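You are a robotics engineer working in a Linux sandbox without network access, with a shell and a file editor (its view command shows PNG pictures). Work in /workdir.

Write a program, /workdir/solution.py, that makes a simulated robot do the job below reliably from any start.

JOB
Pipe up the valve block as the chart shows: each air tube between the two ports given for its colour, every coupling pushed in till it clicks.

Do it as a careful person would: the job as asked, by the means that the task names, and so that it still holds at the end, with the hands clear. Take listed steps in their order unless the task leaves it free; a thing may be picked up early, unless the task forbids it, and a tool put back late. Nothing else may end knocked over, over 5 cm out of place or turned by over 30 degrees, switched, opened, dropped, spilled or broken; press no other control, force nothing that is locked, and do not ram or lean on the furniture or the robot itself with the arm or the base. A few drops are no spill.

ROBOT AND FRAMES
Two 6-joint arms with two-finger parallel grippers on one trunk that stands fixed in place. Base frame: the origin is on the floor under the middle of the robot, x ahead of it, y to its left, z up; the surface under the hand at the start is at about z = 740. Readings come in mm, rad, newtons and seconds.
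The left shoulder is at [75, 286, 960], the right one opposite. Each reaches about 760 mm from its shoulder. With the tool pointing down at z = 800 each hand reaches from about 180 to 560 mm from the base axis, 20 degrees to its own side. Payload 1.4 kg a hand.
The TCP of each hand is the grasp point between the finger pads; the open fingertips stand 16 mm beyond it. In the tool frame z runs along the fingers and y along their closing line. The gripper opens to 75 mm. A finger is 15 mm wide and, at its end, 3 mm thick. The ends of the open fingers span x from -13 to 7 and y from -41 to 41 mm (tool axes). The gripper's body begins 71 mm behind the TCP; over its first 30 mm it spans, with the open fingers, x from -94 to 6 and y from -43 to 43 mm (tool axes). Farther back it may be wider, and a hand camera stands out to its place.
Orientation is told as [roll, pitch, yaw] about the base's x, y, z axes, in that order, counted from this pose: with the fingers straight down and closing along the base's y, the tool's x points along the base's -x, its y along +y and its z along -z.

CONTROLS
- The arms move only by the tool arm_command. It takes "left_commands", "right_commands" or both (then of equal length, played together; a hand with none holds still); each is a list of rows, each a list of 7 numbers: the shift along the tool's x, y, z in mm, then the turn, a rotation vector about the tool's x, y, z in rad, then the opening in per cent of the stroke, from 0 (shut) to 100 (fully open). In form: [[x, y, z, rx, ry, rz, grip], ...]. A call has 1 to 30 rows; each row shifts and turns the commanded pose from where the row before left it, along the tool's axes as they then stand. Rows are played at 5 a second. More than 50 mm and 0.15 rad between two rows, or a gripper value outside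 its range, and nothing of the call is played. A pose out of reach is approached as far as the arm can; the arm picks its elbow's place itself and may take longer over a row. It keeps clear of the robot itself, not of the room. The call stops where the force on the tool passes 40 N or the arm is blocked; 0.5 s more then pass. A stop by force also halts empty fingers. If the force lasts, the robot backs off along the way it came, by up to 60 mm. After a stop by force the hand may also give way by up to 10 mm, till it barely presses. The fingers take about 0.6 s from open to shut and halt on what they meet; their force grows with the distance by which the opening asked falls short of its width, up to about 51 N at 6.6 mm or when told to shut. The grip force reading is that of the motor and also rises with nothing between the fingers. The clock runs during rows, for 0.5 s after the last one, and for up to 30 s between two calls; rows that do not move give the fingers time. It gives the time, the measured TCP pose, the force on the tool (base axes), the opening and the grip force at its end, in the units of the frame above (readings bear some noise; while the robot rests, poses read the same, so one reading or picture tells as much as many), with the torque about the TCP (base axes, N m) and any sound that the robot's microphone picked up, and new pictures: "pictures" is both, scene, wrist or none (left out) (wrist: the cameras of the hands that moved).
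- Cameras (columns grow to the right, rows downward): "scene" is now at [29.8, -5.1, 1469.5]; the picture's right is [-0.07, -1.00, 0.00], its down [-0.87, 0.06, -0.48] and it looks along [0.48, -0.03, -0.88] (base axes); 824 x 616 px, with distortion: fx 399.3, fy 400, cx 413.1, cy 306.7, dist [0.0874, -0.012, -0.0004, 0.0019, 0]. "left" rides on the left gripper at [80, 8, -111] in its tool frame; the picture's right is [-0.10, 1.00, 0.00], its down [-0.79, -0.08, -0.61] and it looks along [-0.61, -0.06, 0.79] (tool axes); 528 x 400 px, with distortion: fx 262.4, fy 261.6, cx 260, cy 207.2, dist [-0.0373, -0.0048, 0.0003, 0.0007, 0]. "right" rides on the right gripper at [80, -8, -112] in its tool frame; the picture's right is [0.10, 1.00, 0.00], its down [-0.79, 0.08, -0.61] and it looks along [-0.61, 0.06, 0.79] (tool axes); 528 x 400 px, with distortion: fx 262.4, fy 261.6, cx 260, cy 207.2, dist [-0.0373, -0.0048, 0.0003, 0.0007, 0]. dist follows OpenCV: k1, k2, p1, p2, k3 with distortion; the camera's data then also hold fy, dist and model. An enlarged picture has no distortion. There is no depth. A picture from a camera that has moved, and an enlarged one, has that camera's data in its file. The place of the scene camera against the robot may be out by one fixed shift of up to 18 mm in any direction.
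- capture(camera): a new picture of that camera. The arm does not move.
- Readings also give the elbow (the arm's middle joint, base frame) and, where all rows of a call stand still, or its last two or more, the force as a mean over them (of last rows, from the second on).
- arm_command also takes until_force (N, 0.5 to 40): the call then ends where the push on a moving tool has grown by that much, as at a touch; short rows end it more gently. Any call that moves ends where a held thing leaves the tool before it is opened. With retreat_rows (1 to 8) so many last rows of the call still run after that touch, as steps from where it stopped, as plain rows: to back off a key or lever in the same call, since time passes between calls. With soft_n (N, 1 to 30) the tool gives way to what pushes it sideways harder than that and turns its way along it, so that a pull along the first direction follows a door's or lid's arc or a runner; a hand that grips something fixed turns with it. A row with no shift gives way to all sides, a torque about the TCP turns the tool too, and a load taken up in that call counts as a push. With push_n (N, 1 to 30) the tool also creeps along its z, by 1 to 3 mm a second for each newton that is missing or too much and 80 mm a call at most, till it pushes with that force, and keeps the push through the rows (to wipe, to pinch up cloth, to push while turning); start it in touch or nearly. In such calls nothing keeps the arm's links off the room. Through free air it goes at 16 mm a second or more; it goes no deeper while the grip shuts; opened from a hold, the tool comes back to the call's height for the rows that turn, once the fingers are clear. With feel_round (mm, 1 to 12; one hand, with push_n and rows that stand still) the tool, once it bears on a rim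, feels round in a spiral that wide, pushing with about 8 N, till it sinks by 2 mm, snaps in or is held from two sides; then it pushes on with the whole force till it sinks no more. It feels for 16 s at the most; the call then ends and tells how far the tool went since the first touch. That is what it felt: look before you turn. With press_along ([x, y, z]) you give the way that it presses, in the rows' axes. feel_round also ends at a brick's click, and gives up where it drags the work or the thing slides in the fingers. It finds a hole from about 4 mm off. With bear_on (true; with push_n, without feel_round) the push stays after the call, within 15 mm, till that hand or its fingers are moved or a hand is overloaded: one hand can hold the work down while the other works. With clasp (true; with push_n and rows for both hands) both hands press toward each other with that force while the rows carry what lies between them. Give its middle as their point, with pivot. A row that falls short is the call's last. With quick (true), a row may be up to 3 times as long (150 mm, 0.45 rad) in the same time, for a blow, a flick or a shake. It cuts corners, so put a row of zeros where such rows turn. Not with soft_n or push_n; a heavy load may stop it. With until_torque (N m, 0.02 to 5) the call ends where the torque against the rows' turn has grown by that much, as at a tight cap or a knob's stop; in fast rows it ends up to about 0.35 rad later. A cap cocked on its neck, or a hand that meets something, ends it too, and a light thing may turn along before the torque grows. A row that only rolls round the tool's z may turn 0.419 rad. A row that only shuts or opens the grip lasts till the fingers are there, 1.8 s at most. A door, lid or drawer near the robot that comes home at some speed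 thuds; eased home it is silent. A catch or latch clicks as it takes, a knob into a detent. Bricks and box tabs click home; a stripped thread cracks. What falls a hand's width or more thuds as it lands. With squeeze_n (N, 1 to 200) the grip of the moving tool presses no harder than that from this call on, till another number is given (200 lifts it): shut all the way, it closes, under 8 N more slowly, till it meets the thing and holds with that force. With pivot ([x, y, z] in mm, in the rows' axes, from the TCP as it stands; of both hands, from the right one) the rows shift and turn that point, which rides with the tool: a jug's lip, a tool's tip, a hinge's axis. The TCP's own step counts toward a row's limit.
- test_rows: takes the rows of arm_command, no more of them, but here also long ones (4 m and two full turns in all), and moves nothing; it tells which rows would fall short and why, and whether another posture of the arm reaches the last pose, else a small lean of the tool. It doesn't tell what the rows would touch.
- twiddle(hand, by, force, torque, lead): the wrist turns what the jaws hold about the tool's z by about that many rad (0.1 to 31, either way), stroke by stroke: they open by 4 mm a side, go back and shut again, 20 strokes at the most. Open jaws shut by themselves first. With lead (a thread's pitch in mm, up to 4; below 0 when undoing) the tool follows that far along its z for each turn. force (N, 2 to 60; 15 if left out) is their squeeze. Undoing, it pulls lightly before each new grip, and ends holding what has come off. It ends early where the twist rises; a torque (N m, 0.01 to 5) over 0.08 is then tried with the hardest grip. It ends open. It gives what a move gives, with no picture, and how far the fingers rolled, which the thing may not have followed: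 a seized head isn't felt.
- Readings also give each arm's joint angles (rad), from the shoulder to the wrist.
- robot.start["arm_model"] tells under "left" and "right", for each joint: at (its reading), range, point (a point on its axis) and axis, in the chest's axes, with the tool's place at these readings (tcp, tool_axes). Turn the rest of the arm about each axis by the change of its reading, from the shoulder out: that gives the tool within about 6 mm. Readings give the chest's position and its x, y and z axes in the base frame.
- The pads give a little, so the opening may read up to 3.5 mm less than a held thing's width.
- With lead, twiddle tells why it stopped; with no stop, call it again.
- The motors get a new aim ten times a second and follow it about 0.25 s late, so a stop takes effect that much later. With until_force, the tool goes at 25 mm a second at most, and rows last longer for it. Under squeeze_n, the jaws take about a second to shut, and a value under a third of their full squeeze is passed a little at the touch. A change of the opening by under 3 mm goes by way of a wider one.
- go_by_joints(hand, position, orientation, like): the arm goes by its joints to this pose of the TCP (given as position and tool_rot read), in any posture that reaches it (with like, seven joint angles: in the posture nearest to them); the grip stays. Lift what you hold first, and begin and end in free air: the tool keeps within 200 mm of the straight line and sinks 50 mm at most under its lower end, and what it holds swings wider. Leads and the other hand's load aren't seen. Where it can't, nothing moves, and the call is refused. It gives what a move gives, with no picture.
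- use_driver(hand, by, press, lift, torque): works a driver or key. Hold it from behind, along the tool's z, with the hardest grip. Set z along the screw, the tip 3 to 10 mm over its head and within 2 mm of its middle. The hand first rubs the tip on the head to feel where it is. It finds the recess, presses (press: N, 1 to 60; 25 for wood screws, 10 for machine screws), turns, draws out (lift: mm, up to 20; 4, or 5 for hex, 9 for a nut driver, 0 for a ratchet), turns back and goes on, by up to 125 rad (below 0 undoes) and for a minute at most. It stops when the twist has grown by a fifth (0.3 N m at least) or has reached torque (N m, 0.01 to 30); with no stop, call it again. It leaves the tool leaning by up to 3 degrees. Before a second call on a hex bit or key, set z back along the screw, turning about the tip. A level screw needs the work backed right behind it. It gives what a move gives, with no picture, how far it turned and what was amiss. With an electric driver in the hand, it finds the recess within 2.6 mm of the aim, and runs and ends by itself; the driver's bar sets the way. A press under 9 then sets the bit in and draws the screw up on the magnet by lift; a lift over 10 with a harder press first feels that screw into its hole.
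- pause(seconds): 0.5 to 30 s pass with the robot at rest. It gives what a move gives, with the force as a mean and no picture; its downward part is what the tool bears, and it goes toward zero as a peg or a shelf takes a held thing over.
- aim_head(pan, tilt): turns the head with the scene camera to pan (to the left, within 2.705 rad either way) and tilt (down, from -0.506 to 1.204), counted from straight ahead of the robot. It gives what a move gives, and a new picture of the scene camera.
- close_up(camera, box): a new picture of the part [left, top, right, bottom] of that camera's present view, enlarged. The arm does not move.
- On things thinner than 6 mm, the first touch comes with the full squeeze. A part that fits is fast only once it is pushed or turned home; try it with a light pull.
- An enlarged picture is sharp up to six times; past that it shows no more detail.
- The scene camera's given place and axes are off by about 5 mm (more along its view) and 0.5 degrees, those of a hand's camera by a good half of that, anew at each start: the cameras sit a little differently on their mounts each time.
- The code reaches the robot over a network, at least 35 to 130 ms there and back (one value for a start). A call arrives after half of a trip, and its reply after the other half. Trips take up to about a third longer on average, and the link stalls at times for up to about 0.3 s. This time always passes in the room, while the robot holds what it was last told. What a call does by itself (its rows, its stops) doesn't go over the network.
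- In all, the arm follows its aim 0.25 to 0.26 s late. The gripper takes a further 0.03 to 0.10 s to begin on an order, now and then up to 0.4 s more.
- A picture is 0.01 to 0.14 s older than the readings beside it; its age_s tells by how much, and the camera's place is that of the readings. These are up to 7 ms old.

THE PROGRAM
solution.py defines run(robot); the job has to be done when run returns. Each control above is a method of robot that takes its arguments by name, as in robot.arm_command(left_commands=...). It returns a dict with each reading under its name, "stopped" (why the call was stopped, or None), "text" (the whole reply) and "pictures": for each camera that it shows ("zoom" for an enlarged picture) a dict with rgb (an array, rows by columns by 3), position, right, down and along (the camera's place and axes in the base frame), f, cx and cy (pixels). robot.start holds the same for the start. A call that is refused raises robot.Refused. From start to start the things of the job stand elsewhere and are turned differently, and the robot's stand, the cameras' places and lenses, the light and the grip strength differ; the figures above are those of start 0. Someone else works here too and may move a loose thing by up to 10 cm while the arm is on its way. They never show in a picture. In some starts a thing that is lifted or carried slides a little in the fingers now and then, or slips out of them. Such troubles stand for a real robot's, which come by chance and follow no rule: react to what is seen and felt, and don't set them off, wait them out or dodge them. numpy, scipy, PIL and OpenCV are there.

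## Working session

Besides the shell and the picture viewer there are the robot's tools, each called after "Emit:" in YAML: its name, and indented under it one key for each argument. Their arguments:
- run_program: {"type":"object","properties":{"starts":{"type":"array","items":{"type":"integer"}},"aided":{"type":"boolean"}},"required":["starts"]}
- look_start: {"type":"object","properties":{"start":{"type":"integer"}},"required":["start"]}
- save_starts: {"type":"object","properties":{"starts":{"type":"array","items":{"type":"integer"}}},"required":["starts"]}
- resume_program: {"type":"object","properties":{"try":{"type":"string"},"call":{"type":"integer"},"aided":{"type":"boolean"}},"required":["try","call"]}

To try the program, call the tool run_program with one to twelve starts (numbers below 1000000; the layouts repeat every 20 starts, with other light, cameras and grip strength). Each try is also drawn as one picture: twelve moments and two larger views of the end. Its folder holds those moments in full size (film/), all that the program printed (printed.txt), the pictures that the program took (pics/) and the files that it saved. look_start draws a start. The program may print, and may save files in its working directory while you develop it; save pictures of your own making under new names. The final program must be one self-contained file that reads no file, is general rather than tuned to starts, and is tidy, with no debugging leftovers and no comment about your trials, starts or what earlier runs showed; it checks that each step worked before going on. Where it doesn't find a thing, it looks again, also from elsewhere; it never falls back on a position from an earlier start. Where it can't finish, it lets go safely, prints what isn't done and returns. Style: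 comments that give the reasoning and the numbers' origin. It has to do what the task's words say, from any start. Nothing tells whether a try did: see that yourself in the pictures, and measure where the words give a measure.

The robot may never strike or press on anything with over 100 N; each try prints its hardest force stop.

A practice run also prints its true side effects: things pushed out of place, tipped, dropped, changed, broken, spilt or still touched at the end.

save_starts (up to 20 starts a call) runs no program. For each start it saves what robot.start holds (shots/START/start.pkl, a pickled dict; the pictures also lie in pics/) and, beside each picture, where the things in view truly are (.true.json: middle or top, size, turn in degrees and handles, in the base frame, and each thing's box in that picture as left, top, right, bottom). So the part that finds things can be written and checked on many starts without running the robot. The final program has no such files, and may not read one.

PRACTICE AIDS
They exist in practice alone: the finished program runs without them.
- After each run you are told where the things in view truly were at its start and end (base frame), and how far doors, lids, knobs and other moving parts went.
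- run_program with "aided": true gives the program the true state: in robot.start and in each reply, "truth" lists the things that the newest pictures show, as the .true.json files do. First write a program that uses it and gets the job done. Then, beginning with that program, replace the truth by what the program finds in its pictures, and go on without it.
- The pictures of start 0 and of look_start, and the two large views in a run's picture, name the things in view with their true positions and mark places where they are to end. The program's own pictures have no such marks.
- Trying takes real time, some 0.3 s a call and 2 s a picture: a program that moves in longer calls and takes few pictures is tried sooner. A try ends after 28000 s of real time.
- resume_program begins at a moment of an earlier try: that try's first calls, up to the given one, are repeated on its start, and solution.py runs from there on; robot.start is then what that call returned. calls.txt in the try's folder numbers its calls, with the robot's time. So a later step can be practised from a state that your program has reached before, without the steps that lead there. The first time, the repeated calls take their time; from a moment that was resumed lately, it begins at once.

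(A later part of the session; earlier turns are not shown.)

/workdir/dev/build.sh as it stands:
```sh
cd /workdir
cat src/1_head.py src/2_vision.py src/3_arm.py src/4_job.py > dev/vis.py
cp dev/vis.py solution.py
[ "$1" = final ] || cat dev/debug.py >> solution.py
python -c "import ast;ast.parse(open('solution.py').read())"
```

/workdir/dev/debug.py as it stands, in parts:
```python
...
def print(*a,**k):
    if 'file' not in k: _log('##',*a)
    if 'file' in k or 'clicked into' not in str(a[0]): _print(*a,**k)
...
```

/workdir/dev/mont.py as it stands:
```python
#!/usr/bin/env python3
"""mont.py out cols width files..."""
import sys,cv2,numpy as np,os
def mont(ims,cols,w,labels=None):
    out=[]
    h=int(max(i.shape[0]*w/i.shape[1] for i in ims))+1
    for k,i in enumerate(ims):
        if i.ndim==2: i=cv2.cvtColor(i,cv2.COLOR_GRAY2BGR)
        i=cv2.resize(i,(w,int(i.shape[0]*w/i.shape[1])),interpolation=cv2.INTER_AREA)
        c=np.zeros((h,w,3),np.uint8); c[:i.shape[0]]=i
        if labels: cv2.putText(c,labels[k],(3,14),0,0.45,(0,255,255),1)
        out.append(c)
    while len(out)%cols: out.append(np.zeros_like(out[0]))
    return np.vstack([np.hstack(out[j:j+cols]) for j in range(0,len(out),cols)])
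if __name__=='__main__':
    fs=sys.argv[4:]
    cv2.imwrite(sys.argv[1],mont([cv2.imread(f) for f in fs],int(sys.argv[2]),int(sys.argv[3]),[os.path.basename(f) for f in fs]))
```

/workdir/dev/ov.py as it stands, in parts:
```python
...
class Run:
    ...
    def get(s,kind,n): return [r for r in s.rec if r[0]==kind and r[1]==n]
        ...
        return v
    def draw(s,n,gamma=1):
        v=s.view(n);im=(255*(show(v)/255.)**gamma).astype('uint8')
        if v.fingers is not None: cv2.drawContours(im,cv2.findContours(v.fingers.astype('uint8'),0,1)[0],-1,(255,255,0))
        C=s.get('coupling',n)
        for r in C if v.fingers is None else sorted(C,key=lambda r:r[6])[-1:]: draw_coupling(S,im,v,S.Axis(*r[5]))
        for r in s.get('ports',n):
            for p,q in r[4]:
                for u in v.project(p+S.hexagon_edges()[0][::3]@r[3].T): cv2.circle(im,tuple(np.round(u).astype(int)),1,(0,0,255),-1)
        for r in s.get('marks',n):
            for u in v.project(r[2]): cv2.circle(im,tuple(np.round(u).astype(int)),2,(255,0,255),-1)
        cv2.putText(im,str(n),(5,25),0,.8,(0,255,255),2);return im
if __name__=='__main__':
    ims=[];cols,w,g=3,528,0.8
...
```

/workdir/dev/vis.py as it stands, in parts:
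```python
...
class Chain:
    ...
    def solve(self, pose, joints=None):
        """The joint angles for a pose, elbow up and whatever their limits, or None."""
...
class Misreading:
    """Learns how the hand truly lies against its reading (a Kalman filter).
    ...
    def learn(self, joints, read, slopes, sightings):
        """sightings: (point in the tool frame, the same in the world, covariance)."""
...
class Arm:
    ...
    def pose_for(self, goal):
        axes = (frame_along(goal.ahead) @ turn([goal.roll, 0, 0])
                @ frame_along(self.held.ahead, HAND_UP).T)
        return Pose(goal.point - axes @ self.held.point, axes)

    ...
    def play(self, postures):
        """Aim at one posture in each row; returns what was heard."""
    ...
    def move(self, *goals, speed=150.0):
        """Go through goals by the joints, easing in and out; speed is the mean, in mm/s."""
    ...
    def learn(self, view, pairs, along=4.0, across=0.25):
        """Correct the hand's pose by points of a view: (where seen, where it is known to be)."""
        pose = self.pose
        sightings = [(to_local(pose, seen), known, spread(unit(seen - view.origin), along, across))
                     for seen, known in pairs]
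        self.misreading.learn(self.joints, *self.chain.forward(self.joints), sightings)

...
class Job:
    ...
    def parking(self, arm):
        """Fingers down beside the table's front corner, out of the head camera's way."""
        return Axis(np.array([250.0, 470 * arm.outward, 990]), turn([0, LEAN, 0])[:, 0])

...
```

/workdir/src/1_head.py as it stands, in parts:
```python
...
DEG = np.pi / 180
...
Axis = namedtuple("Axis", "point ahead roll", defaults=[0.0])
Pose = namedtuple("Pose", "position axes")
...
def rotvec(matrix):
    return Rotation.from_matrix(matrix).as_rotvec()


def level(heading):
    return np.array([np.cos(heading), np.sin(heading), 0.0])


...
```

```bash
cd /workdir; head -6 runs/016_start3/log.txt | cut -c1-150; head -24 runs/016_start10/log.txt | cut -c1-170; grep "survey\|pinch\|laid\|plan\|press 6\|press 2\|##" runs/016_start10/log.txt | tail -n +16 | cut -c1-175 | sed 's/ p-\?[0-9.]* r-\?0//g; s/ 747\. //g; s/  h.* F .*//' | head -75
```

```text
[6 8s] block [488.  -56.4 781. ] 0.20937349075927394 [ 0.   0.  -6.8] chart [760.4  32.4 924.9] {'black': [0, 4], 'blue': [1, 3], 'green': [2, 6], 'ye
[12 12s] mount left True [-1.3 -0.2  3.9]
[14 16s]   learn left moved [ 0.8 -6.1 -2. ] [-0.5 -0.1  0.5] err [ 0.8 -6.1 -2. ] [-0.5 -0.1  0.5]
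[16 17s]   learn left moved [-0.1 -2.7 -0.1] [0.1 0.4 0.2] err [-0.1 -8.3 -1.9] [-0.3  0.4  0.7]
[18 20s]   learn left moved [-224.1 -199.9  153.9] [  6.7 -18.3  57.4] err [-221.8 -206.1  152.2] [  6.4 -18.6  58.1]
[18 20s] Traceback (most recent call last):
[6 3s] block [490.5  50.2 781. ] 0.37363170391196526 [ 0.   0.  -2.4] chart [785.8  98.7 922.7] {'black': [0, 4], 'blue': [1, 3], 'green': [2, 6], 'yellow': [5, 9], 'red'
[12 6s] mount left True [-0.5 -1.1 -2. ]
[14 9s]   learn left moved [  1.8  16.9 -30.4] [3.9 2.2 1.5] err [  1.8  16.9 -30.4] [3.9 2.2 1.5]
[16 11s]   learn left moved [-1.7 -7.2  3. ] [-1.8  2.2 -0.2] err [ -1.8   2.1 -30.1] [0.6 5.9 1.4]
[18 14s]   learn left moved [0.3 2.1 1.2] [1.5 0.2 0.2] err [  6.6  22.1 -23.9] [5.  3.6 1.5]
[25 21s] mount right True [-3.3  1.2  4.7]
[27 25s]   learn right moved [ 2.6 -4.1 -1.4] [ 1.8 -0.1 -1.3] err [ 2.6 -4.1 -1.4] [ 1.8 -0.1 -1.3]
[29 26s]   learn right moved [-1.4 -0.3  0.7] [0.2 0.3 0.2] err [ 2.  -4.5 -0.2] [ 1.8  0.3 -1.1]
[31 29s]   learn right moved [ 1.3  0.9 -0.8] [ 0.  -0.2 -0.1] err [ 3.1 -3.7 -2.1] [ 1.9 -0.3 -1.4]
[33 33s] survey green ['[404.2 411.1 747. ] h-80.2 p0.0 r0 L[-83.9 361.5]', '[452.5 422.3 747. ] h-80.3 p-0.0 r0 L[-35.5 372.4]']
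[33 33s] plan None 0.0s
[33 33s] pinch ('left', '[405.  552.7 742. ] h16.8 p0.0 r0') bed [-75.   58.5 -34. ] 0.0s
[36 38s]   settle 1 [-2.   0.5  0.9]
[44 45s]   opening 0.0 0.0 [411.  554.5 725.5] h16.6 p0.1 r0
[44 45s] ## green: the green tube is not in the fingers
[45 46s]   opening 26.0 26.0 [411.3 554.4 725.1] h16.6 p0.2 r0
[48 51s] survey green ['[453.  422.3 747. ] h-81.8 p-0.0 r0 L[-35.1 372.3]', '[403.5 414.1 747. ] h-79.1 p0.0 r0 L[-84.6 364.5]']
[48 51s] plan None 0.0s
[48 51s] pinch ('left', '[406.3 552.9 742. ] h12.0 p0.0 r0') bed [-75.   58.5 -34. ] 0.0s
[51 55s]   settle 1 [-1.1  0.4  1.4]
[59 62s]   opening 0.0 0.0 [410.5 557.1 724.7] h12.1 p0.3 r0
[59 62s] ## green: the green tube is not in the fingers
[60 64s]   opening 26.0 26.0 [410.2 557.2 724.7] h12.1 p0.2 r0
[63 68s] survey green ['[452.9 422.1 747. ] h-81.0 p0.0 r0 L[-35.2 372.2]', '[403.8 414.2 747. ] h-80.1 p0.0 r0 L[-84.3 364.6]']
[91 98s] ## green: the green tube is not in the fingers
[95 103s] survey green ['[403.6 414.2] h-79.7 L[-84.5 364.6]', '[452.2 425.9] h-81.3 L[-35.8 375.9]']
[95 103s] plan None 0.0s
[95 103s] pinch ('left', '[404.8 553.4 742. ] h17.6') bed [-75.   58.5 -34. ] 0.0s
[106 115s] ## green: the green tube is not in the fingers
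[110 120s] survey yellow ['[ 485.2 -255.  ] h109.2 L[  -7.2 -305.1]', '[ 439.5 -275.7 ] h110.1 L[ -53.1 -325.6]']
[110 120s] plan None 0.0s
[110 120s] pinch ('right', '[ 510.9 -398.3  742. ] h22.2') bed [-75.  -58.5 -34. ] 0.0s
[123 148s]   laid 1.0 [286.4 -71.4 770.9] h-64.8
[127 154s] survey yellow ['[405.1  14.2] h26.9 L[-85.6 -35.4]', '[422.8 -56.2] h24.1 L[ -68.3 -105.9]']
[127 154s] plan ('left', '[405.1  14.2] h26.9', '3') 0.1s
[156 182s]   press 6 tip [2.7 3.3 2.4]
[157 185s]   press 22 tip [6.5 0.6 0.6]
[159 187s] ## yellow: clicked into port 3
[163 195s] survey yellow ['[428.4 -43. ] h-32.0 L[-62.6 -92.8]']
[163 195s] plan ('right', '[428.4 -43. ] h-32.0', 'D') 0.0s
[191 221s]   press 6 tip [ 2.9 -1.   1.6]
[192 224s]   press 22 tip [ 7.2 -0.5  0.9]
[194 226s] ## yellow: clicked into port D
[198 233s] survey blue ['[435.1 289.5] h-115.1 L[-53.8 239.7]', '[520.8 384.7] h100.9 L[ 32.5 334.3]']
[198 233s] plan None 0.0s
[198 233s] pinch ('left', '[455.3 372.4 742. ] h79.1') bed [-75.  138.5 -34. ] 12.3s
[213 271s]   laid 1.8 [280.3 251.3 770.7] h65.6
[217 277s] survey blue ['[443.3 178.9] h-40.0 L[-46.3 129.1]', '[278.8 115.2] h-94.2 L[-211.3   66.4]']
[217 277s] plan ('left', '[278.8 115.2] h-94.2', '1') 0.2s
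[245 307s]   press 6 tip [4.8 3.  2.2]
[246 310s]   press 22 tip [9.4 0.5 0.4]
[248 312s] ## blue: clicked into port 1
[252 319s] survey blue ['[443.5 177. ] h-24.4 L[-46.2 127.1]']
[252 319s] plan ('left', '[443.5 177. ] h-24.4 p-0.1 r14', 'B') 0.2s
[279 345s]   press 6 tip [4.1 1.8 2.1]
[280 347s]   press 22 tip [8.8 0.4 0.8]
[282 350s] ## blue: clicked into port B
[286 356s] survey orange ['[ 613.7 -259.6 ] h91.2 L[ 121.3 -310.6]', '[ 563.1 -260.  ] h89.9 L[  70.6 -310.6]']
[286 356s] plan None 0.0s
[286 356s] pinch ('right', '[ 592.3 -403.1  742. ] h0.5') bed [ -75.  -198.5  -34. ] 0.0s
[298 381s]   laid 1.6 [ 283.8 -211.6  771.4] h-64.8
[302 387s] survey orange ['[ 416.9 -164.9 ] h29.4 L[ -75.  -214.6]', '[ 400.2 -122.2 ] h26.9 L[ -91.4 -171.8]']
[302 387s] plan ('right', '[ 400.2 -122.2 ] h26.9', '6') 0.2s
[333 416s]   press 6 tip [ 2.8 -1.2  1.3]
[334 419s]   press 22 tip [ 6.7 -0.2  0.8]
[336 421s] ## orange: clicked into port 6
[340 428s] survey orange ['[ 421.5 -149.7 ] h-29.7 L[ -70.3 -199.4]']
[340 428s] plan ('right', '[ 421.5 -149.7 ] h-29.7', 'E') 0.0s
[369 455s]   press 6 tip [ 3.1 -0.7  1.6]
[370 457s]   press 22 tip [8.5 0.9 0.6]
[372 460s] ## orange: clicked into port E
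[376 467s] survey black ['[577.6 392.1] h-117.4 L[ 89.3 341.4]', '[533. 414. 747.] h-119.2 L[ 44.9 363.6]']
[376 467s] plan None 0.0s
[376 467s] pinch ('left', '[616.7 527.1 742. ] h-26.0') bed [-75.  258.5 -34. ] 0.1s
[378 472s] ## black: the black tube is not where it was seen
[379 474s] ## black: the left arm stopped: stopped in row 4 (left hand): the arm was blocked; the commanded pose is now the measured one
[380 474s] survey black ['[577.5 392. ] h-117.6 L[ 89.2 341.2]', '[532.9 414. ] h-119.0 L[ 44.9 363.5]']
[380 474s] plan None 0.0s
[380 474s] pinch ('left', '[638.  546.7 742. ] h27.6') bed [-75.  258.5 -34. ] 0.3s
[390 490s] ## black: the black tube is not in the fingers
[394 496s] survey black ['[532.  404.3] h-126.3 L[ 43.9 353.8]', '[599.1 414.8] h-133.9 L[111.1 363.9]']
[394 496s] plan None 0.0s
[394 496s] pinch ('left', '[610.5 524.5 742. ] h20.1') bed [-75.  258.5 -34. ] 0.1s
[406 514s] ## black: the black tube is not in the fingers
[409 518s] survey black ['[485.1 548.6] h-108.2 L[ -2.1 498.4]', '[418.8 541.7] h-110.6 L[-68.4 492. ]']
[409 518s] plan None 0.0s
[409 518s] pinch ('left', '[444.8 663.9 742. ] h74.0') bed [-75.  258.5 -34. ] 0.0s
[420 531s] ## black: the black tube is not in the fingers
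[424 538s] survey black ['[419.  541.9] h-110.8 L[-68.3 492.2]', '[485.  548.5] h-107.8 L[ -2.2 498.4]']
[424 538s] plan None 0.0s
[424 538s] pinch ('left', '[444. 664. 742.] h73.8') bed [-75.  258.5 -34. ] 0.1s
[435 552s] ## black: the black tube is not in the fingers
[439 558s] survey red ['[ 387.3 -262.5 ] h69.4 L[-105.2 -312. ]', '[ 340.5 -244.7 ] h70.9 L[-151.9 -293.9]']
[439 558s] plan ('right', '[ 340.5 -244.7 ] h70.9', '5') 0.6s
[462 583s]   press 6 tip [ 4.8 -1.   1.2]
[463 586s]   press 22 tip [9.1 0.1 0.2]
[465 588s] ## red: clicked into port 5
[469 596s] survey red ['[ 394.  -206.5 ] h-70.7 L[ -98.2 -256.1]']
[469 596s] plan ('right', '[ 394.  -206.5 ] h-70.7', 'F') 0.1s
```

```bash
cd /workdir; awk '/\[469 /{c++} c>=1' runs/016_start10/log.txt | head -36 | cut -c1-150;  grep "press 6\|press 2\|##" runs/016_start10/log.txt | tail -15 | cut -c1-100; python dev/ov.py 016_start3 18 016_start10 37 378 198 217 127; ls runs/016_start10/film
```

```text
[469 596s] survey red ['[ 394.  -206.5  747. ] h-70.7 p-0.1 r0 L[ -98.2 -256.1]']
[469 596s] plan ('right', '[ 394.  -206.5  747. ] h-70.7 p-0.1 r0', 'F') 0.1s
[471 601s]   sight [ 387.5 -206.2  746.1] h-69.7 p-1.6 r0 d [-2.4 -6.  -0.9] [0.28, 0.9]
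[473 603s]   settle 2 [ 0.5  0.5 -0.1]
[474 603s]   sight [ 388.4 -206.9  745.5] h-69.7 p-1.0 r0 d [ 1.   0.6 -0.6] [0.9, 0.95]
[475 604s]   settle 1 [-0.1  0.2 -0.5]
[477 606s]   opening 0.0 12.2 [ 388.4 -206.1  745.6] h-69.5 p-1.3 r-0
[479 608s]   held [-3.4 -0.3  0.8] yaw,pitch [-0.4 -1.2] tip [-3.4 -0.5  0.2] [0.92] 12.2
[481 612s]   ports ['[-0.9 -1.2 -1.6]1.00']
[481 612s]   learn right moved [0.8 0.8 1.5] [ 0.2 -0.1  0.2] err [ 3.6 -3.1  0.4] [ 1.9 -0.3 -1. ]
[485 615s]   settle 3 [-0.1  0.1 -0.9]
[487 615s]   held [-4.  -0.3  1. ] yaw,pitch [-0.6 -1.6] tip [-4.  -0.6  0.2] [0.91] 12.2
[487 615s]   ports ['[0.9 0.6 0.1]0.72']
[487 615s]   learn right moved [-0.3 -0.5 -0.2] [-0.  0. -0.] err [ 3.2 -3.7  0.4] [ 1.9 -0.3 -1.1]
[488 617s]   settle 1 [-0.1  0.4  1. ]
[490 617s]   held [-4.2 -0.3  1. ] yaw,pitch [-0.7 -1.5] tip [-4.2 -0.7  0.2] [0.89] 12.2
[490 617s]   ports ['[-2.1 -1.1 -0.5]0.39']
[490 617s]   learn right moved [0.8 1.1 0.9] [ 0.   0.2 -0.1] err [ 3.9 -2.6  1.4] [ 1.9 -0.1 -1.1]
[493 619s]   settle 3 [-1.1  0.2  0.2]
[495 622s]   press 6 tip [ 0.6 -0.8  1.5]  h0.3 p-0.5 r-0 F [-8.9, -1.4, 1.6] 12.2 
[496 623s]   press 0 tip [-1.8  1.9  0.9]  h0.4 p-0.4 r-0 F [3.9, -0.2, -3.7] 12.2 
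[499 626s]   ports ['[-0.1  2.   0.4]1.00']
[499 626s]   learn right moved [-0.1 -1.5 -0.4] [-0.2 -0.1 -0.2] err [ 4.  -4.   0.7] [ 1.7 -0.1 -1.3]
[502 629s]   settle 2 [0.5 0.2 0.7]
[504 629s]   held [-4.5 -0.3  1.2] yaw,pitch [-0.4 -0.9] tip [-4.5 -0.6  0.7] [0.91] 12.2
[504 629s]   ports ['[-1.7 -1.  -0. ]0.40']
[504 629s]   learn right moved [0.4 0.8 0.3] [0.  0.  0.1] err [ 4.3 -3.2  1.2] [ 1.7 -0.1 -1.2]
[506 631s]   settle 2 [ 0.4  0.2 -0.1]
[508 631s]   held [-4.5 -0.3  1.2] yaw,pitch [-0.4 -1. ] tip [-4.5 -0.5  0.7] [0.91] 12.2
[508 631s]   ports ['[ 1.1 -0.1 -0.2]0.51']
[508 631s]   learn right moved [-0.3  0.2  0. ] [0. 0. 0.] err [ 4.  -3.   1.3] [ 1.7 -0.1 -1.2]
[514 636s]   settle 6 [ 0.2 -0.4  0.4]
[516 639s]   press 6 tip [ 0.5 -1.5  1.6]  h0.3 p-0.2 r-1 F [-8.0, 0.6, 0.7] 12.2 
[517 640s]   press 0 tip [-1.3 -0.7  0.3]  h0.4 p-0.2 r-0 F [-1.2, 0.6, 2.3] 12.2 
[520 642s]   ports ['[-0.2  1.1  0.3]1.00']
[520 642s]   learn right moved [-0.  -0.9 -0.3] [-0.1 -0.  -0.1] err [ 4.  -3.9  0.7] [ 1.6 -0.1 -1.3]
[495 622s]   press 6 tip [ 0.6 -0.8  1.5]  h0.3 p-0.5 r-0 F [-8.9, -1.4, 1.6] 12.2 
[516 639s]   press 6 tip [ 0.5 -1.5  1.6]  h0.3 p-0.2 r-1 F [-8.0, 0.6, 0.7] 12.2 
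[535 654s]   press 6 tip [-0.5 -1.   1.4]  h0.7 p-0.6 r0 F [-9.2, -1.4, 0.8] 12.2 
[537 656s] ## red: the red coupling did not click into port F
[576 695s]   press 6 tip [ 0.5 -1.   1.6]  h0.4 p0.1 r-0 F [-9.3, 0.0, 3.1] 12.2 
[595 710s]   press 6 tip [ 0.7 -1.3  1.6]  h0.5 p-0.5 r-0 F [-8.5, -0.4, 1.7] 12.2 
[618 728s]   press 6 tip [ 0.8 -1.2  1.3]  h0.3 p-0.4 r-1 F [-11.5, -1.5, 3.7] 12.2 
[620 730s] ## red: the red coupling did not click into port F
[655 767s]   press 6 tip [ 0.  -1.   1.1]  h0.3 p-0.7 r-0 F [-7.4, -0.4, -0.9] 12.2 
[673 781s]   press 6 tip [ 0.2 -2.   1. ]  h0.6 p-0.5 r-0 F [-9.1, -0.9, 2.1] 12.2 
[693 797s]   press 6 tip [ 0.2 -1.2  1.1]  h0.4 p-0.6 r-0 F [-7.4, -1.1, -0.7] 12.2 
[695 799s] ## red: the red coupling did not click into port F
[728 834s]   press 6 tip [ 2.5 -0.9  2.1]  h0.2 p-0.1 r0 F [-5.2, 0.5, -1.9] 12.3 
[729 836s]   press 22 tip [7.9 1.  1.2]  h0.5 p0.1 r0 F [0.7, 1.5, -0.7] 12.3 snap
[731 839s] ## red: clicked into port F
00_0s.png
01_33s.png
02_68s.png
03_92s.png
04_132s.png
05_195s.png
06_283s.png
07_392s.png
08_538s.png
09_633s.png
10_744s.png
11_845s.pngTraceback (most recent call last):
  File "/workdir/dev/ov.py", line 34, in <module>
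    else: ims.append(R.draw(int(a),g))
                     ~~~~~~^^^^^^^^^^
  File "/workdir/dev/ov.py", line 17, in draw
    v=s.view(n);im=(255*(show(v)/255.)**gamma).astype('uint8')
  File "/workdir/dev/ov.py", line 8, in view
    _,_,o,ax,f,cx,cy,pos,*j=s.get('view',n)[0]
                            ~~~~~~~~~~~~~~~^^^
IndexError: list index out of range
```

View /tmp/a.png

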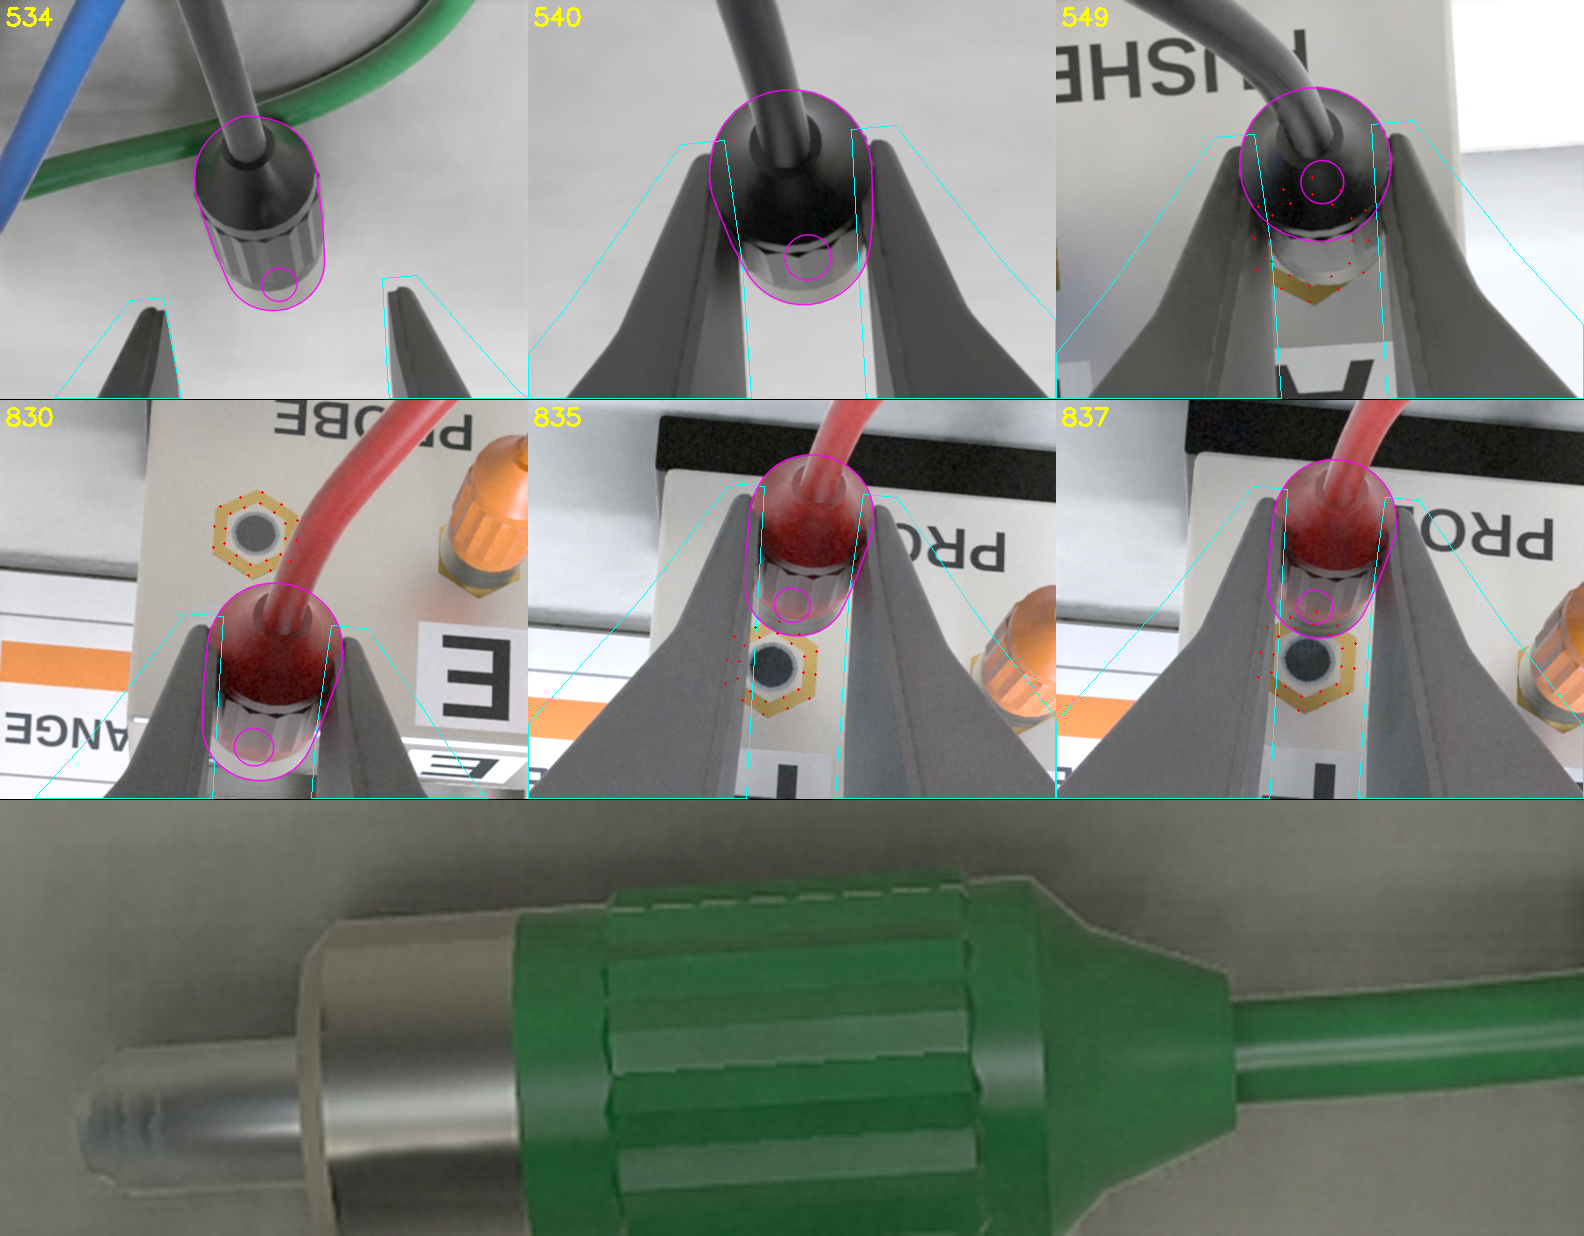

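```bash
cd /workdir; sed -i 's/    def draw(s,n,gamma=1):/    def draw(s,n,gamma=1):\n        n=min((r[1] for r in s.rec if r[0]=="view"),key=lambda k:abs(k-n))/' dev/ov.py; sed -i "s/^if __name__=='__main__':/if __name__=='__main__':\n    os.system('rm -f \/tmp\/a.png')/" dev/ov.py; python dev/ov.py 016_start3 18 016_start10 37 378 198 217 127
```

```text
(no output)
```

View /tmp/a.png

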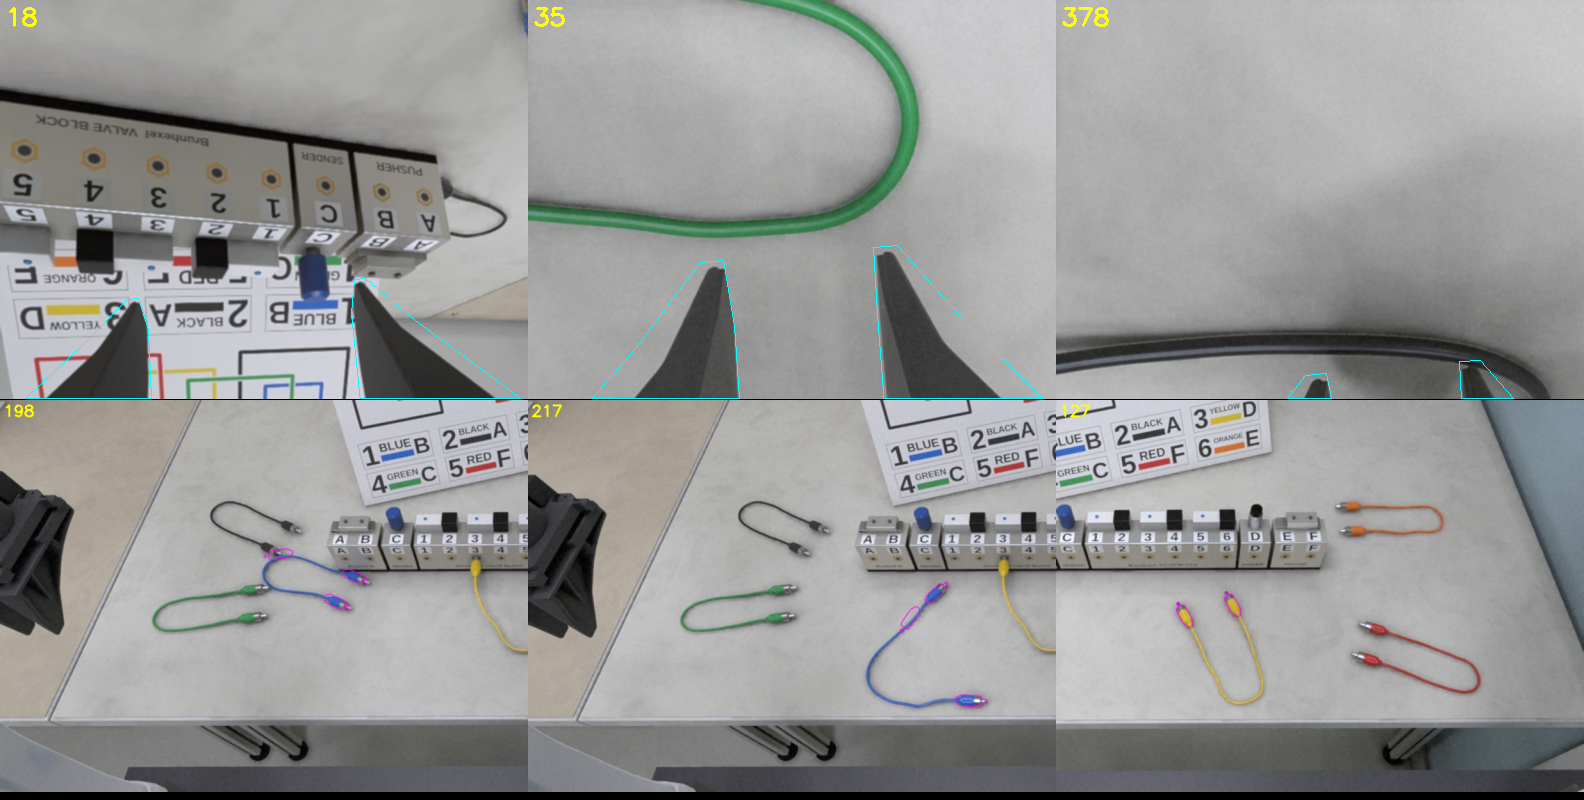

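```bash
cd /workdir; python - <<'E'
import sys;sys.path.insert(0,'dev')
from ov import *
R=Run('016_start10')
for r in R.rec:
    if r[0]=='hand' and r[2]=='left' and (r[1]<60 or 370<r[1]<430): print(r[1],r[3][0],S.Rotation.from_matrix(r[3][1]@S.TOOL_DOWN).as_euler('xyz',degrees=True))
E
sed -n '374,384p' runs/016_start10/calls.txt | cut -c1-150; awk '/^\[380 /{c++} c>=1' runs/016_start10/log.txt | head -22 | grep -v survey| cut -c1-130; python dev/mont.py /tmp/a.png 2 700 runs/016_start10/pics/005_scene.png runs/016_start10/film/03_92s.png
```

```text
8 [ 252.3  470.  1000.3] [-0.11  0.29 -0.29]
10 [ 262.7  425.9 1001.9] [-0.11  0.11 -0.29]
12 [ 272.3  379.9 1002.1] [-0.23 -0.   -0.29]
14 [379.5 110.7 917.6] [  0.23 -39.88   0.52]
16 [378.83 221.82 917.01] [  0.2  -39.65 -24.78]
18 [378.98  89.45 917.66] [ -0.5  -40.07  20.64]
35 [406.   554.7  789.32] [ 0.29 -0.51 16.63]
50 [407.3  555.03 789.28] [ 0.19 -0.29 11.95]
378 [621.64 535.17 798.04] [  3.36 -31.62 -27.76]
382 [638.93 547.65 798.82] [  0.09 -32.22  27.99]
396 [604.47 522.9  790.17] [  0.49 -30.79  19.76]
411 [441.16 657.75 774.5 ] [  0.21 -13.25  73.94]
426 [441.96 657.26 771.98] [  0.45 -13.49  73.81]
374 462.4 s arm_command
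375 466.6 s arm_command
376 466.6 s close_up
377 472.2 s arm_command
378 472.2 s close_up
379 474.1 s arm_command
380 474.2 s close_up
381 482.0 s arm_command
382 482.1 s close_up
383 483.1 s arm_command
384 484.2 s arm_command
[380 474s] plan None 0.0s
[380 474s] pinch ('left', '[638.  546.7 742. ] h27.6 p30.0 r0') bed [-75.  258.5 -34. ] 0.3s
[384 484s]   settle 2 [0.8 0.3 1.6]
[390 490s]   opening 0.0 0.0 [633.  540.7 742.8] h27.5 p30.8 r0
[390 490s] ## black: the black tube is not in the fingers
[391 491s]   opening 26.0 26.0 [633.1 540.7 741.1] h27.6 p30.8 r0
[394 496s] plan None 0.0s
[394 496s] pinch ('left', '[610.5 524.5 742. ] h20.1 p30.0 r0') bed [-75.  258.5 -34. ] 0.1s
[399 504s]   settle 3 [1.  0.9 0.4]
[405 510s]   opening 0.0 1.0 [610.1 538.4 739. ] h20.2 p30.7 r1
[406 514s] ## black: the black tube is not in the fingers
[407 516s] HEARD thud STOP None
[407 516s]   opening 26.0 25.7 [413.8 530.5 988.3] h20.7 p29.6 r-0
[409 518s] plan None 0.0s
[409 518s] pinch ('left', '[444.8 663.9 742. ] h74.0 p15.0 r0') bed [-75.  258.5 -34. ] 0.0s
[413 525s]   settle 2 [-0.4  0.3 -1. ]
[420 531s]   opening 0.0 0.0 [436.  659.7 737.2] h74.3 p15.0 r1
[420 531s] ## black: the black tube is not in the fingers
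[421 533s]   opening 26.0 26.1 [447.1 658.7 737.8] h74.2 p16.0 r-0[ WARN:0@0.009] global loadsave.cpp:275 findDecoder imread_('runs/016_start10/pics/005_scene.png'): can't open/read file: check file path/integrity
Traceback (most recent call last):
  File "/workdir/dev/mont.py", line 17, in <module>
    cv2.imwrite(sys.argv[1],mont([cv2.imread(f) for f in fs],int(sys.argv[2]),int(sys.argv[3]),[os.path.basename(f) for f in fs]))
                            ~~~~^^^^^^^^^^^^^^^^^^^^^^^^^^^^^^^^^^^^^^^^^^^^^^^^^^^^^^^^^^^^^^^^^^^^^^^^^^^^^^^^^^^^^^^^^^^^^^^^^
  File "/workdir/dev/mont.py", line 6, in mont
    h=int(max(i.shape[0]*w/i.shape[1] for i in ims))+1
          ~~~^^^^^^^^^^^^^^^^^^^^^^^^^^^^^^^^^^^^^^
  File "/workdir/dev/mont.py", line 6, in <genexpr>
    h=int(max(i.shape[0]*w/i.shape[1] for i in ims))+1
              ^^^^^^^
AttributeError: 'NoneType' object has no attribute 'shape'
```

View /tmp/a.png

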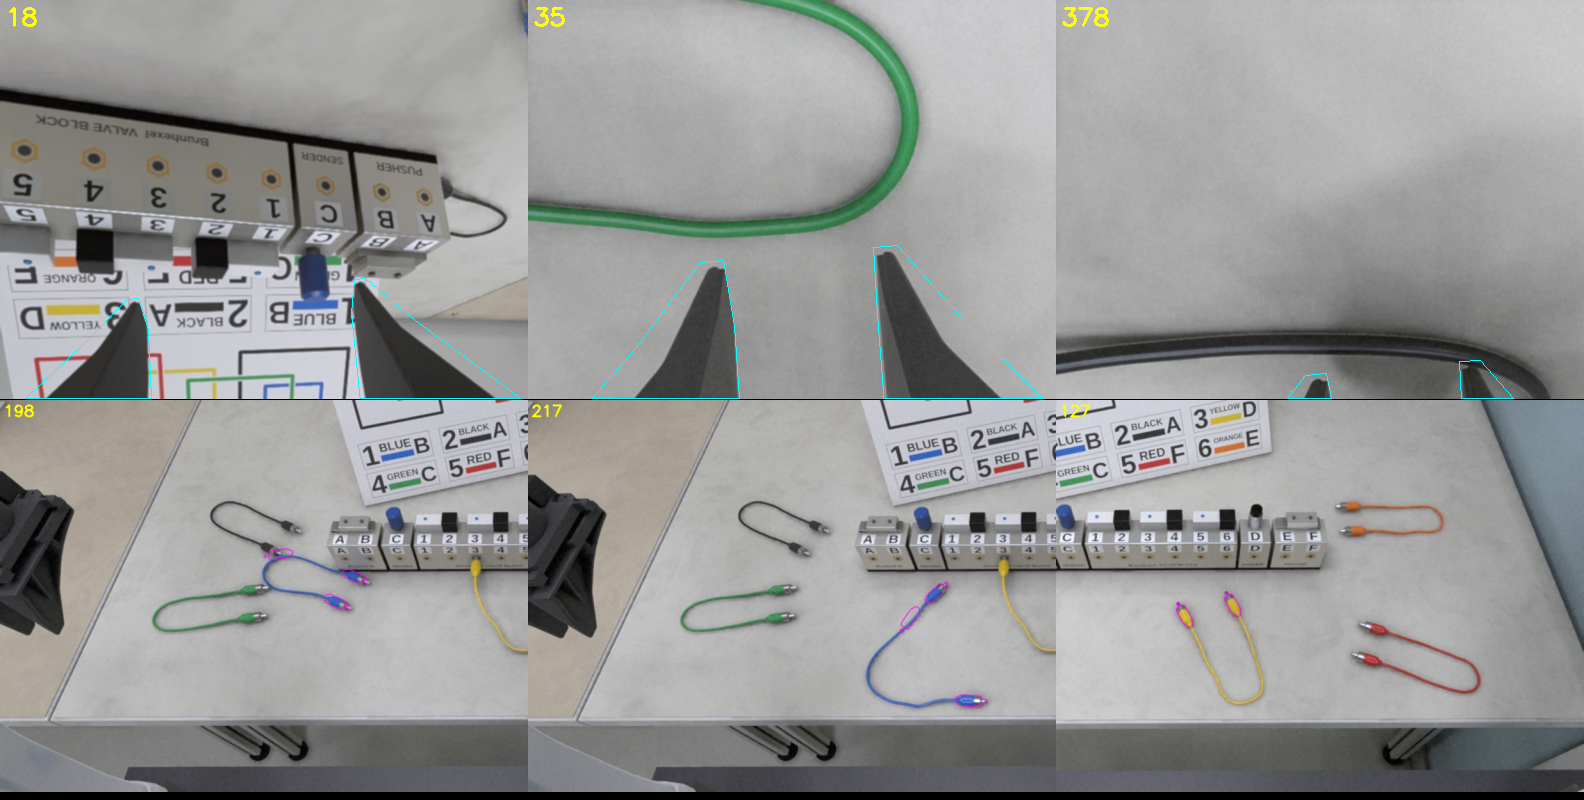

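```bash
cd /workdir; awk '/^\[198 /{c++} c>=1' runs/016_start10/log.txt | head -62 | grep "learn\|sight\|opening 0\|ports" | cut -c1-150; python - <<'E'
import sys;sys.path.insert(0,'dev')
from ov import *
R=Run('016_start10')
for n in (35,378,382,396):
    r=R.get('view',n)[0];print(n,r[2],r[7],r[2]-r[7])
L=[r for r in R.rec if r[0]=='learn'];m=S.Misreading()
for r in L:
    if r[2]==L[0][2]:
        m.learn(r[3],S.Pose(*r[4]),r[5],r[6]);print(r[1],np.degrees(m.state[:6]),m.state[6:15],np.degrees(m.state[15:]))
E
```

```text
[210 259s]   opening 0.0 1.8 [445.2 372.8 725.3] h78.9 p0.3 r-0
[219 283s]   sight [268.8 109.4 742.9] h-93.9 p-4.5 r0 d [ 6.6 -9.5 -4.1] [0.15, 0.89]
[221 285s]   sight [266.  106.4 741.3] h-93.6 p-3.3 r0 d [ 3.2 -2.6 -1.3] [0.83, 0.95]
[227 290s]   opening 0.0 12.2 [265.5 106.4 740.7] h-93.6 p-3.1 r-0
[231 297s]   ports ['[3.2 1.8 2.7]1.00', '[3.3 1.5 2.3]1.00', '[3.7 1.3 1.8]0.96', '[4.  0.9 1.4]1.00']
[231 297s]   learn left moved [-1.8 -0.7 -2. ] [-0.5  0.3 -0.1] err [  8.5  15.3 -28.2] [3.4 6.1 1.3]
[235 299s]   ports ['[-0.5  1.8 -1.7]1.00', '[-1.2  1.6 -1.6]0.38', '[-1.6  1.6 -1.4]0.32']
[235 299s]   learn left moved [ 1.3 -1.5  1.5] [ 0.  -0.  -0.1] err [  8.7  13.8 -26.8] [3.2 6.2 1.2]
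[238 300s]   ports ['[ 0.5  0.  -0.9]1.00', '[ 1.1 -0.3 -1.1]0.49', '[-0.  -0.4 -0.9]0.50']
[238 300s]   learn left moved [0.5 0.2 0.7] [-0.  0.  0.] err [  8.7  13.8 -26.1] [3.1 6.3 1.2]
[254 324s]   sight [442.8 174.5 748.5] h-22.7 p-2.1 r0 d [ 0.4 -2.6  1.6] [0.74, 0.87]
[257 327s]   sight [442.1 175.2 745.3] h-22.8 p-1.2 r0 d [-0.8  0.4 -3.2] [0.56, 0.96]
[261 331s]   opening 0.0 12.3 [442.1 174.7 744.9] h-22.7 p-1.2 r-0
[265 334s]   ports ['[2.1 3.  1.2]1.00', '[2.1 2.8 0.9]1.00', '[1.8 2.6 0.6]1.00']
[265 334s]   learn left moved [-0.9 -2.  -0.9] [-0.5  0.3 -0.1] err [  5.    6.  -27.3] [1.1 7.2 1.1]
[270 337s]   ports ['[ 1.   0.8 -1.7]0.92', '[ 1.3  0.5 -1.8]0.56', '[ 0.5  0.3 -1.6]0.71']
[270 337s]   learn left moved [ 0.4 -0.6  1.3] [ 0. -0.  0.] err [  4.5   5.3 -25.9] [0.9 7.2 1.1]
[273 338s]   ports ['[ 0.8 -0.  -1. ]1.00', '[ 0.3 -0.2 -0.9]0.47', '[ 0.3 -0.4 -0.9]0.99']
[273 338s]   learn left moved [0.2 0.2 0.8] [0.  0.1 0.1] err [  4.7   5.3 -25.3] [0.8 7.3 1.2]
35 [326.11 537.62 902.29] [324.4 544.9 915.1] [  1.71  -7.28 -12.81]
378 [508.39 595.23 852.83] [503.  609.1 865. ] [  5.39 -13.87 -12.17]
382 [522.11 493.36 852.11] [514.5 499.9 860.3] [ 7.61 -6.54 -8.19]
396 [482.61 485.62 846.7 ] [475.3 494.4 854.1] [ 7.31 -8.78 -7.4 ]
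14 [-0.28  1.02  0.81  2.14  1.95 -0.03] [ 4.11  1.15 -8.15  2.07  1.08  8.9   0.41  0.11 -0.81] [0.19 0.08 0.17]
16 [-0.28  0.84  0.94  3.88  0.96  0.92] [ 6.68  1.63 -5.37 -4.78 -1.49 10.7  -0.47 -0.5  -0.51] [-0.62  0.22 -0.15]
18 [-0.32  0.98  0.87  4.27  0.99  0.83] [ 7.04  0.63 -4.73 -6.16 -0.83 10.37 -0.38  0.39 -0.13] [0.48 0.12 0.15]
142 [-0.58  0.99  0.62  4.86  0.71  0.64] [10.09 -1.37 -4.34 -5.87  0.18  9.91  2.22  0.86 -0.51] [ 0.5 -0.1 -0. ]
146 [-0.74  0.74  0.47  5.6   0.35  0.63] [13.32 -1.88 -3.72 -5.45 -0.15  9.84  3.19  0.81  0.7 ] [0.41 0.09 0.03]
149 [-0.76  0.73  0.4   5.7   0.31  0.61] [13.53 -1.87 -3.66 -5.25 -0.18 10.    3.38  0.88  0.42] [0.42 0.1  0.  ]
231 [-0.76  0.6   0.46  5.85  0.23  0.65] [14.66 -2.18 -3.98 -4.76  0.03  9.85  1.53  0.28 -1.17] [ 0.01  0.32 -0.08]
235 [-0.73  0.47  0.34  6.18  0.16  0.69] [15.76 -2.16 -3.83 -4.41 -0.08 10.17  2.   -0.73  0.07] [ 0.07  0.19 -0.11]
238 [-0.74  0.45  0.33  6.26  0.11  0.7 ] [16.21 -2.18 -3.85 -4.46 -0.07  9.98  2.26 -0.49  0.63] [ 0.07  0.18 -0.08]
265 [-0.73  0.46  0.45  6.36 -0.05  0.81] [18.05 -2.41 -3.47 -4.74 -0.29  9.05  1.19 -1.83 -0.42] [-0.3   0.18 -0.21]
270 [-0.68  0.43  0.48  6.46 -0.08  0.88] [18.97 -2.46 -3.27 -4.87 -0.25  8.79  1.25 -2.07  0.61] [-0.21  0.05 -0.15]
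273 [-0.68  0.41  0.49  6.51 -0.1   0.9 ] [19.26 -2.5  -3.09 -4.93 -0.22  8.75  1.39 -1.85  1.2 ] [-0.19  0.07 -0.08]
```

```bash
cd /workdir; cat > solution.py <<'E'
def run(robot):
    print(robot.start['text'][:900])
    r=robot.pause(seconds=1);print(r['left_position'],r['left_tool_rot'],r['left_joint angles'],r['left_ft_force'])
    robot.capture(camera='scene');robot.capture(camera='left')
    r=robot.test_rows(left_commands=[[0,0,-20,0,0,0,30],[-300,0,0,0,0,0,30]]);print({k:v for k,v in r.items() if k!='pictures'})
E
```

```text
(no output)
```

Emit:
resume_program:
  try: "016_start10"
  call: 377

```text
start 10: the program ran to its end; ended at 474 s after 4 calls; force stops 0; side effects: none; picture: runs/017_start10/film.png
truly, at the start (base frame, mm): blue air tube middle [479.0, 356.0, 744.0]; blue coupling middle [426.0, 282.0, 747.0], turned 156.0 degrees; blue coupling middle [471.0, 261.0, 747.0], turned 156.0 degrees; black air tube middle [591.0, 481.0, 743.0]; black coupling middle [527.0, 412.0, 747.0], turned 153.0 degrees; black coupling middle [572.0, 390.0, 747.0], turned 153.0 degrees; yellow air tube middle [481.0, -337.0, 743.0]; yellow coupling middle [428.0, -259.0, 747.0], turned 19.0 degrees; yellow coupling middle [476.0, -243.0, 747.0], turned 19.0 degrees; green air tube middle [414.0, 502.0, 743.0]; green coupling middle [403.0, 408.0, 747.0], turned -171.0 degrees; green coupling middle [452.0, 416.0, 747.0], turned -171.0 degrees; red air tube middle [327.0, -325.0, 743.0]; red coupling middle [337.0, -232.0, 747.0], turned -21.0 degrees; red coupling middle [383.0, -250.0, 747.0], turned -21.0 degrees; orange air tube middle [582.0, -338.0, 743.0]
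truly, at the end (base frame, mm): blue air tube middle [387.0, 185.0, 765.0]; blue coupling middle [473.0, 149.0, 783.0], turned -90.0 degrees; blue coupling middle [473.0, 236.0, 782.0], turned -90.0 degrees; black air tube middle [591.0, 481.0, 743.0]; black coupling middle [527.0, 412.0, 747.0], turned 153.0 degrees; black coupling middle [572.0, 390.0, 747.0], turned 153.0 degrees; yellow air tube middle [391.0, -3.0, 766.0]; yellow coupling middle [473.0, 73.0, 782.0], turned -90.0 degrees; yellow coupling middle [473.0, -82.0, 782.0], turned -89.0 degrees; green air tube middle [413.0, 502.0, 743.0]; green coupling middle [403.0, 408.0, 747.0], turned -171.0 degrees; green coupling middle [452.0, 418.0, 747.0], turned -171.0 degrees; red air tube middle [327.0, -325.0, 743.0]; red coupling middle [337.0, -232.0, 747.0], turned -21.0 degrees; red coupling middle [383.0, -250.0, 747.0], turned -21.0 degrees; orange air tube middle [385.0, -84.0, 768.0]
clock: 472.2
left_position: [621.0, 550.4, 822.0]
left_tool_rot: [0.206, -0.616, -0.588]
left_ft_force: [-5.3, -2.4, 0.3]
left_moment: [0.01, 0.04, 0.02]
left_finger_gap: 26.3
left_gripper_force: 0.5
left_joint angles: [-0.476, 1.206, 0.0, 0.642, 0.777, 1.164, -0.89]
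left_elbow: [297.1, 421.9, 1053.9]
right_position: [247.6, -463.4, 1003.9]
right_tool_rot: [-0.003, 0.007, 0.03]
right_ft_force: [0.1, 0.2, 0.1]
right_moment: [-0.02, 0.04, -0.01]
right_finger_gap: 26.2
right_gripper_force: 0.1
right_joint angles: [-0.607, 0.045, 0.0, 1.686, 1.414, 1.578, -0.637]
right_elbow: [85.9, -318.2, 1223.9]
left joints allow a turn about the tool's z of: [1.047, -0.175]
chest position: [-0.1, 0.0, 960.1]
chest axes: [[1.0, 0.0, 0.0], [0.0, 1.0, 0.0], [0.0, 0.0, 1.0]]
head pan, tilt: [0.002, 1.0]
[614.6, 547.2, 818.8] [0.175, -0.603, -0.571] [-0.476, 1.206, 0.0, 0.644, 0.805, 1.164, -0.89] [-6.8, -3.6, 0.6]
{'stopped': None, 'text': 'left hand would fall short: row 2 (row 2: the arm is stretched; short by 270.0 mm and 0.0 rad; no clear posture reaches the last pose from here)', 'left hand would fall short': 'row 2 (row 2: the arm is stretched; short by 270.0 mm and 0.0 rad; no clear posture reaches the last pose from here)'}
```

```bash
cd /workdir; sh dev/build.sh final; cat >> solution.py <<'E'

def run(robot):
    np.set_printoptions(precision=3,suppress=True,linewidth=200)
    j=Job(robot)
    for a in j.arms: a.move(j.parking(a))
    a=j.arms[0]
    def go(q,n):
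        q0=a.chain.solve(a.aim,a.joints);t=time.time()
        try: a.play(np.linspace(q0,q,n+1)[1:])
        except Setback as e: print(e)
        print(q,'->',a.joints-q)
    import time
    for e in (1.2,0.9,0.8,0.7,0.65,0.6,0.55,0.5,0.45,0.4,1.2): go(np.array([0,1.05,e,0.6,1.5,0]),3 if e<1 else 12)
    for r in (1.8,1.95,2.0,2.04): go(np.array([0,.7,1.4,0.9,1.5,r]),3 if r>1.9 else 14)
    for r in (1.4,1.48,1.52): go(np.array([0,.5,1.2,r,1.5,0]),3 if r>1.45 else 14)
    a.move(Axis(np.array([400,100,900.]),level(0)))
    for y in (0,120,300):
      for h in (0,-45):
        out=[]
        for x in (340,320,300,280,260,240):
            p=a.pose_for(Axis(np.array([x,y,747.]),level(h*DEG)))
            r=robot.test_rows(left_commands=[[*((p.position-a.aim.position)@a.aim.axes),*rotvec(a.aim.axes.T@p.axes),30]])
            if 'fall short' in r['text']: out.append(x);t=r['text']
        print(y,h,out,out and t[:160])
    print(r)
E
```

```text
(no output)
```

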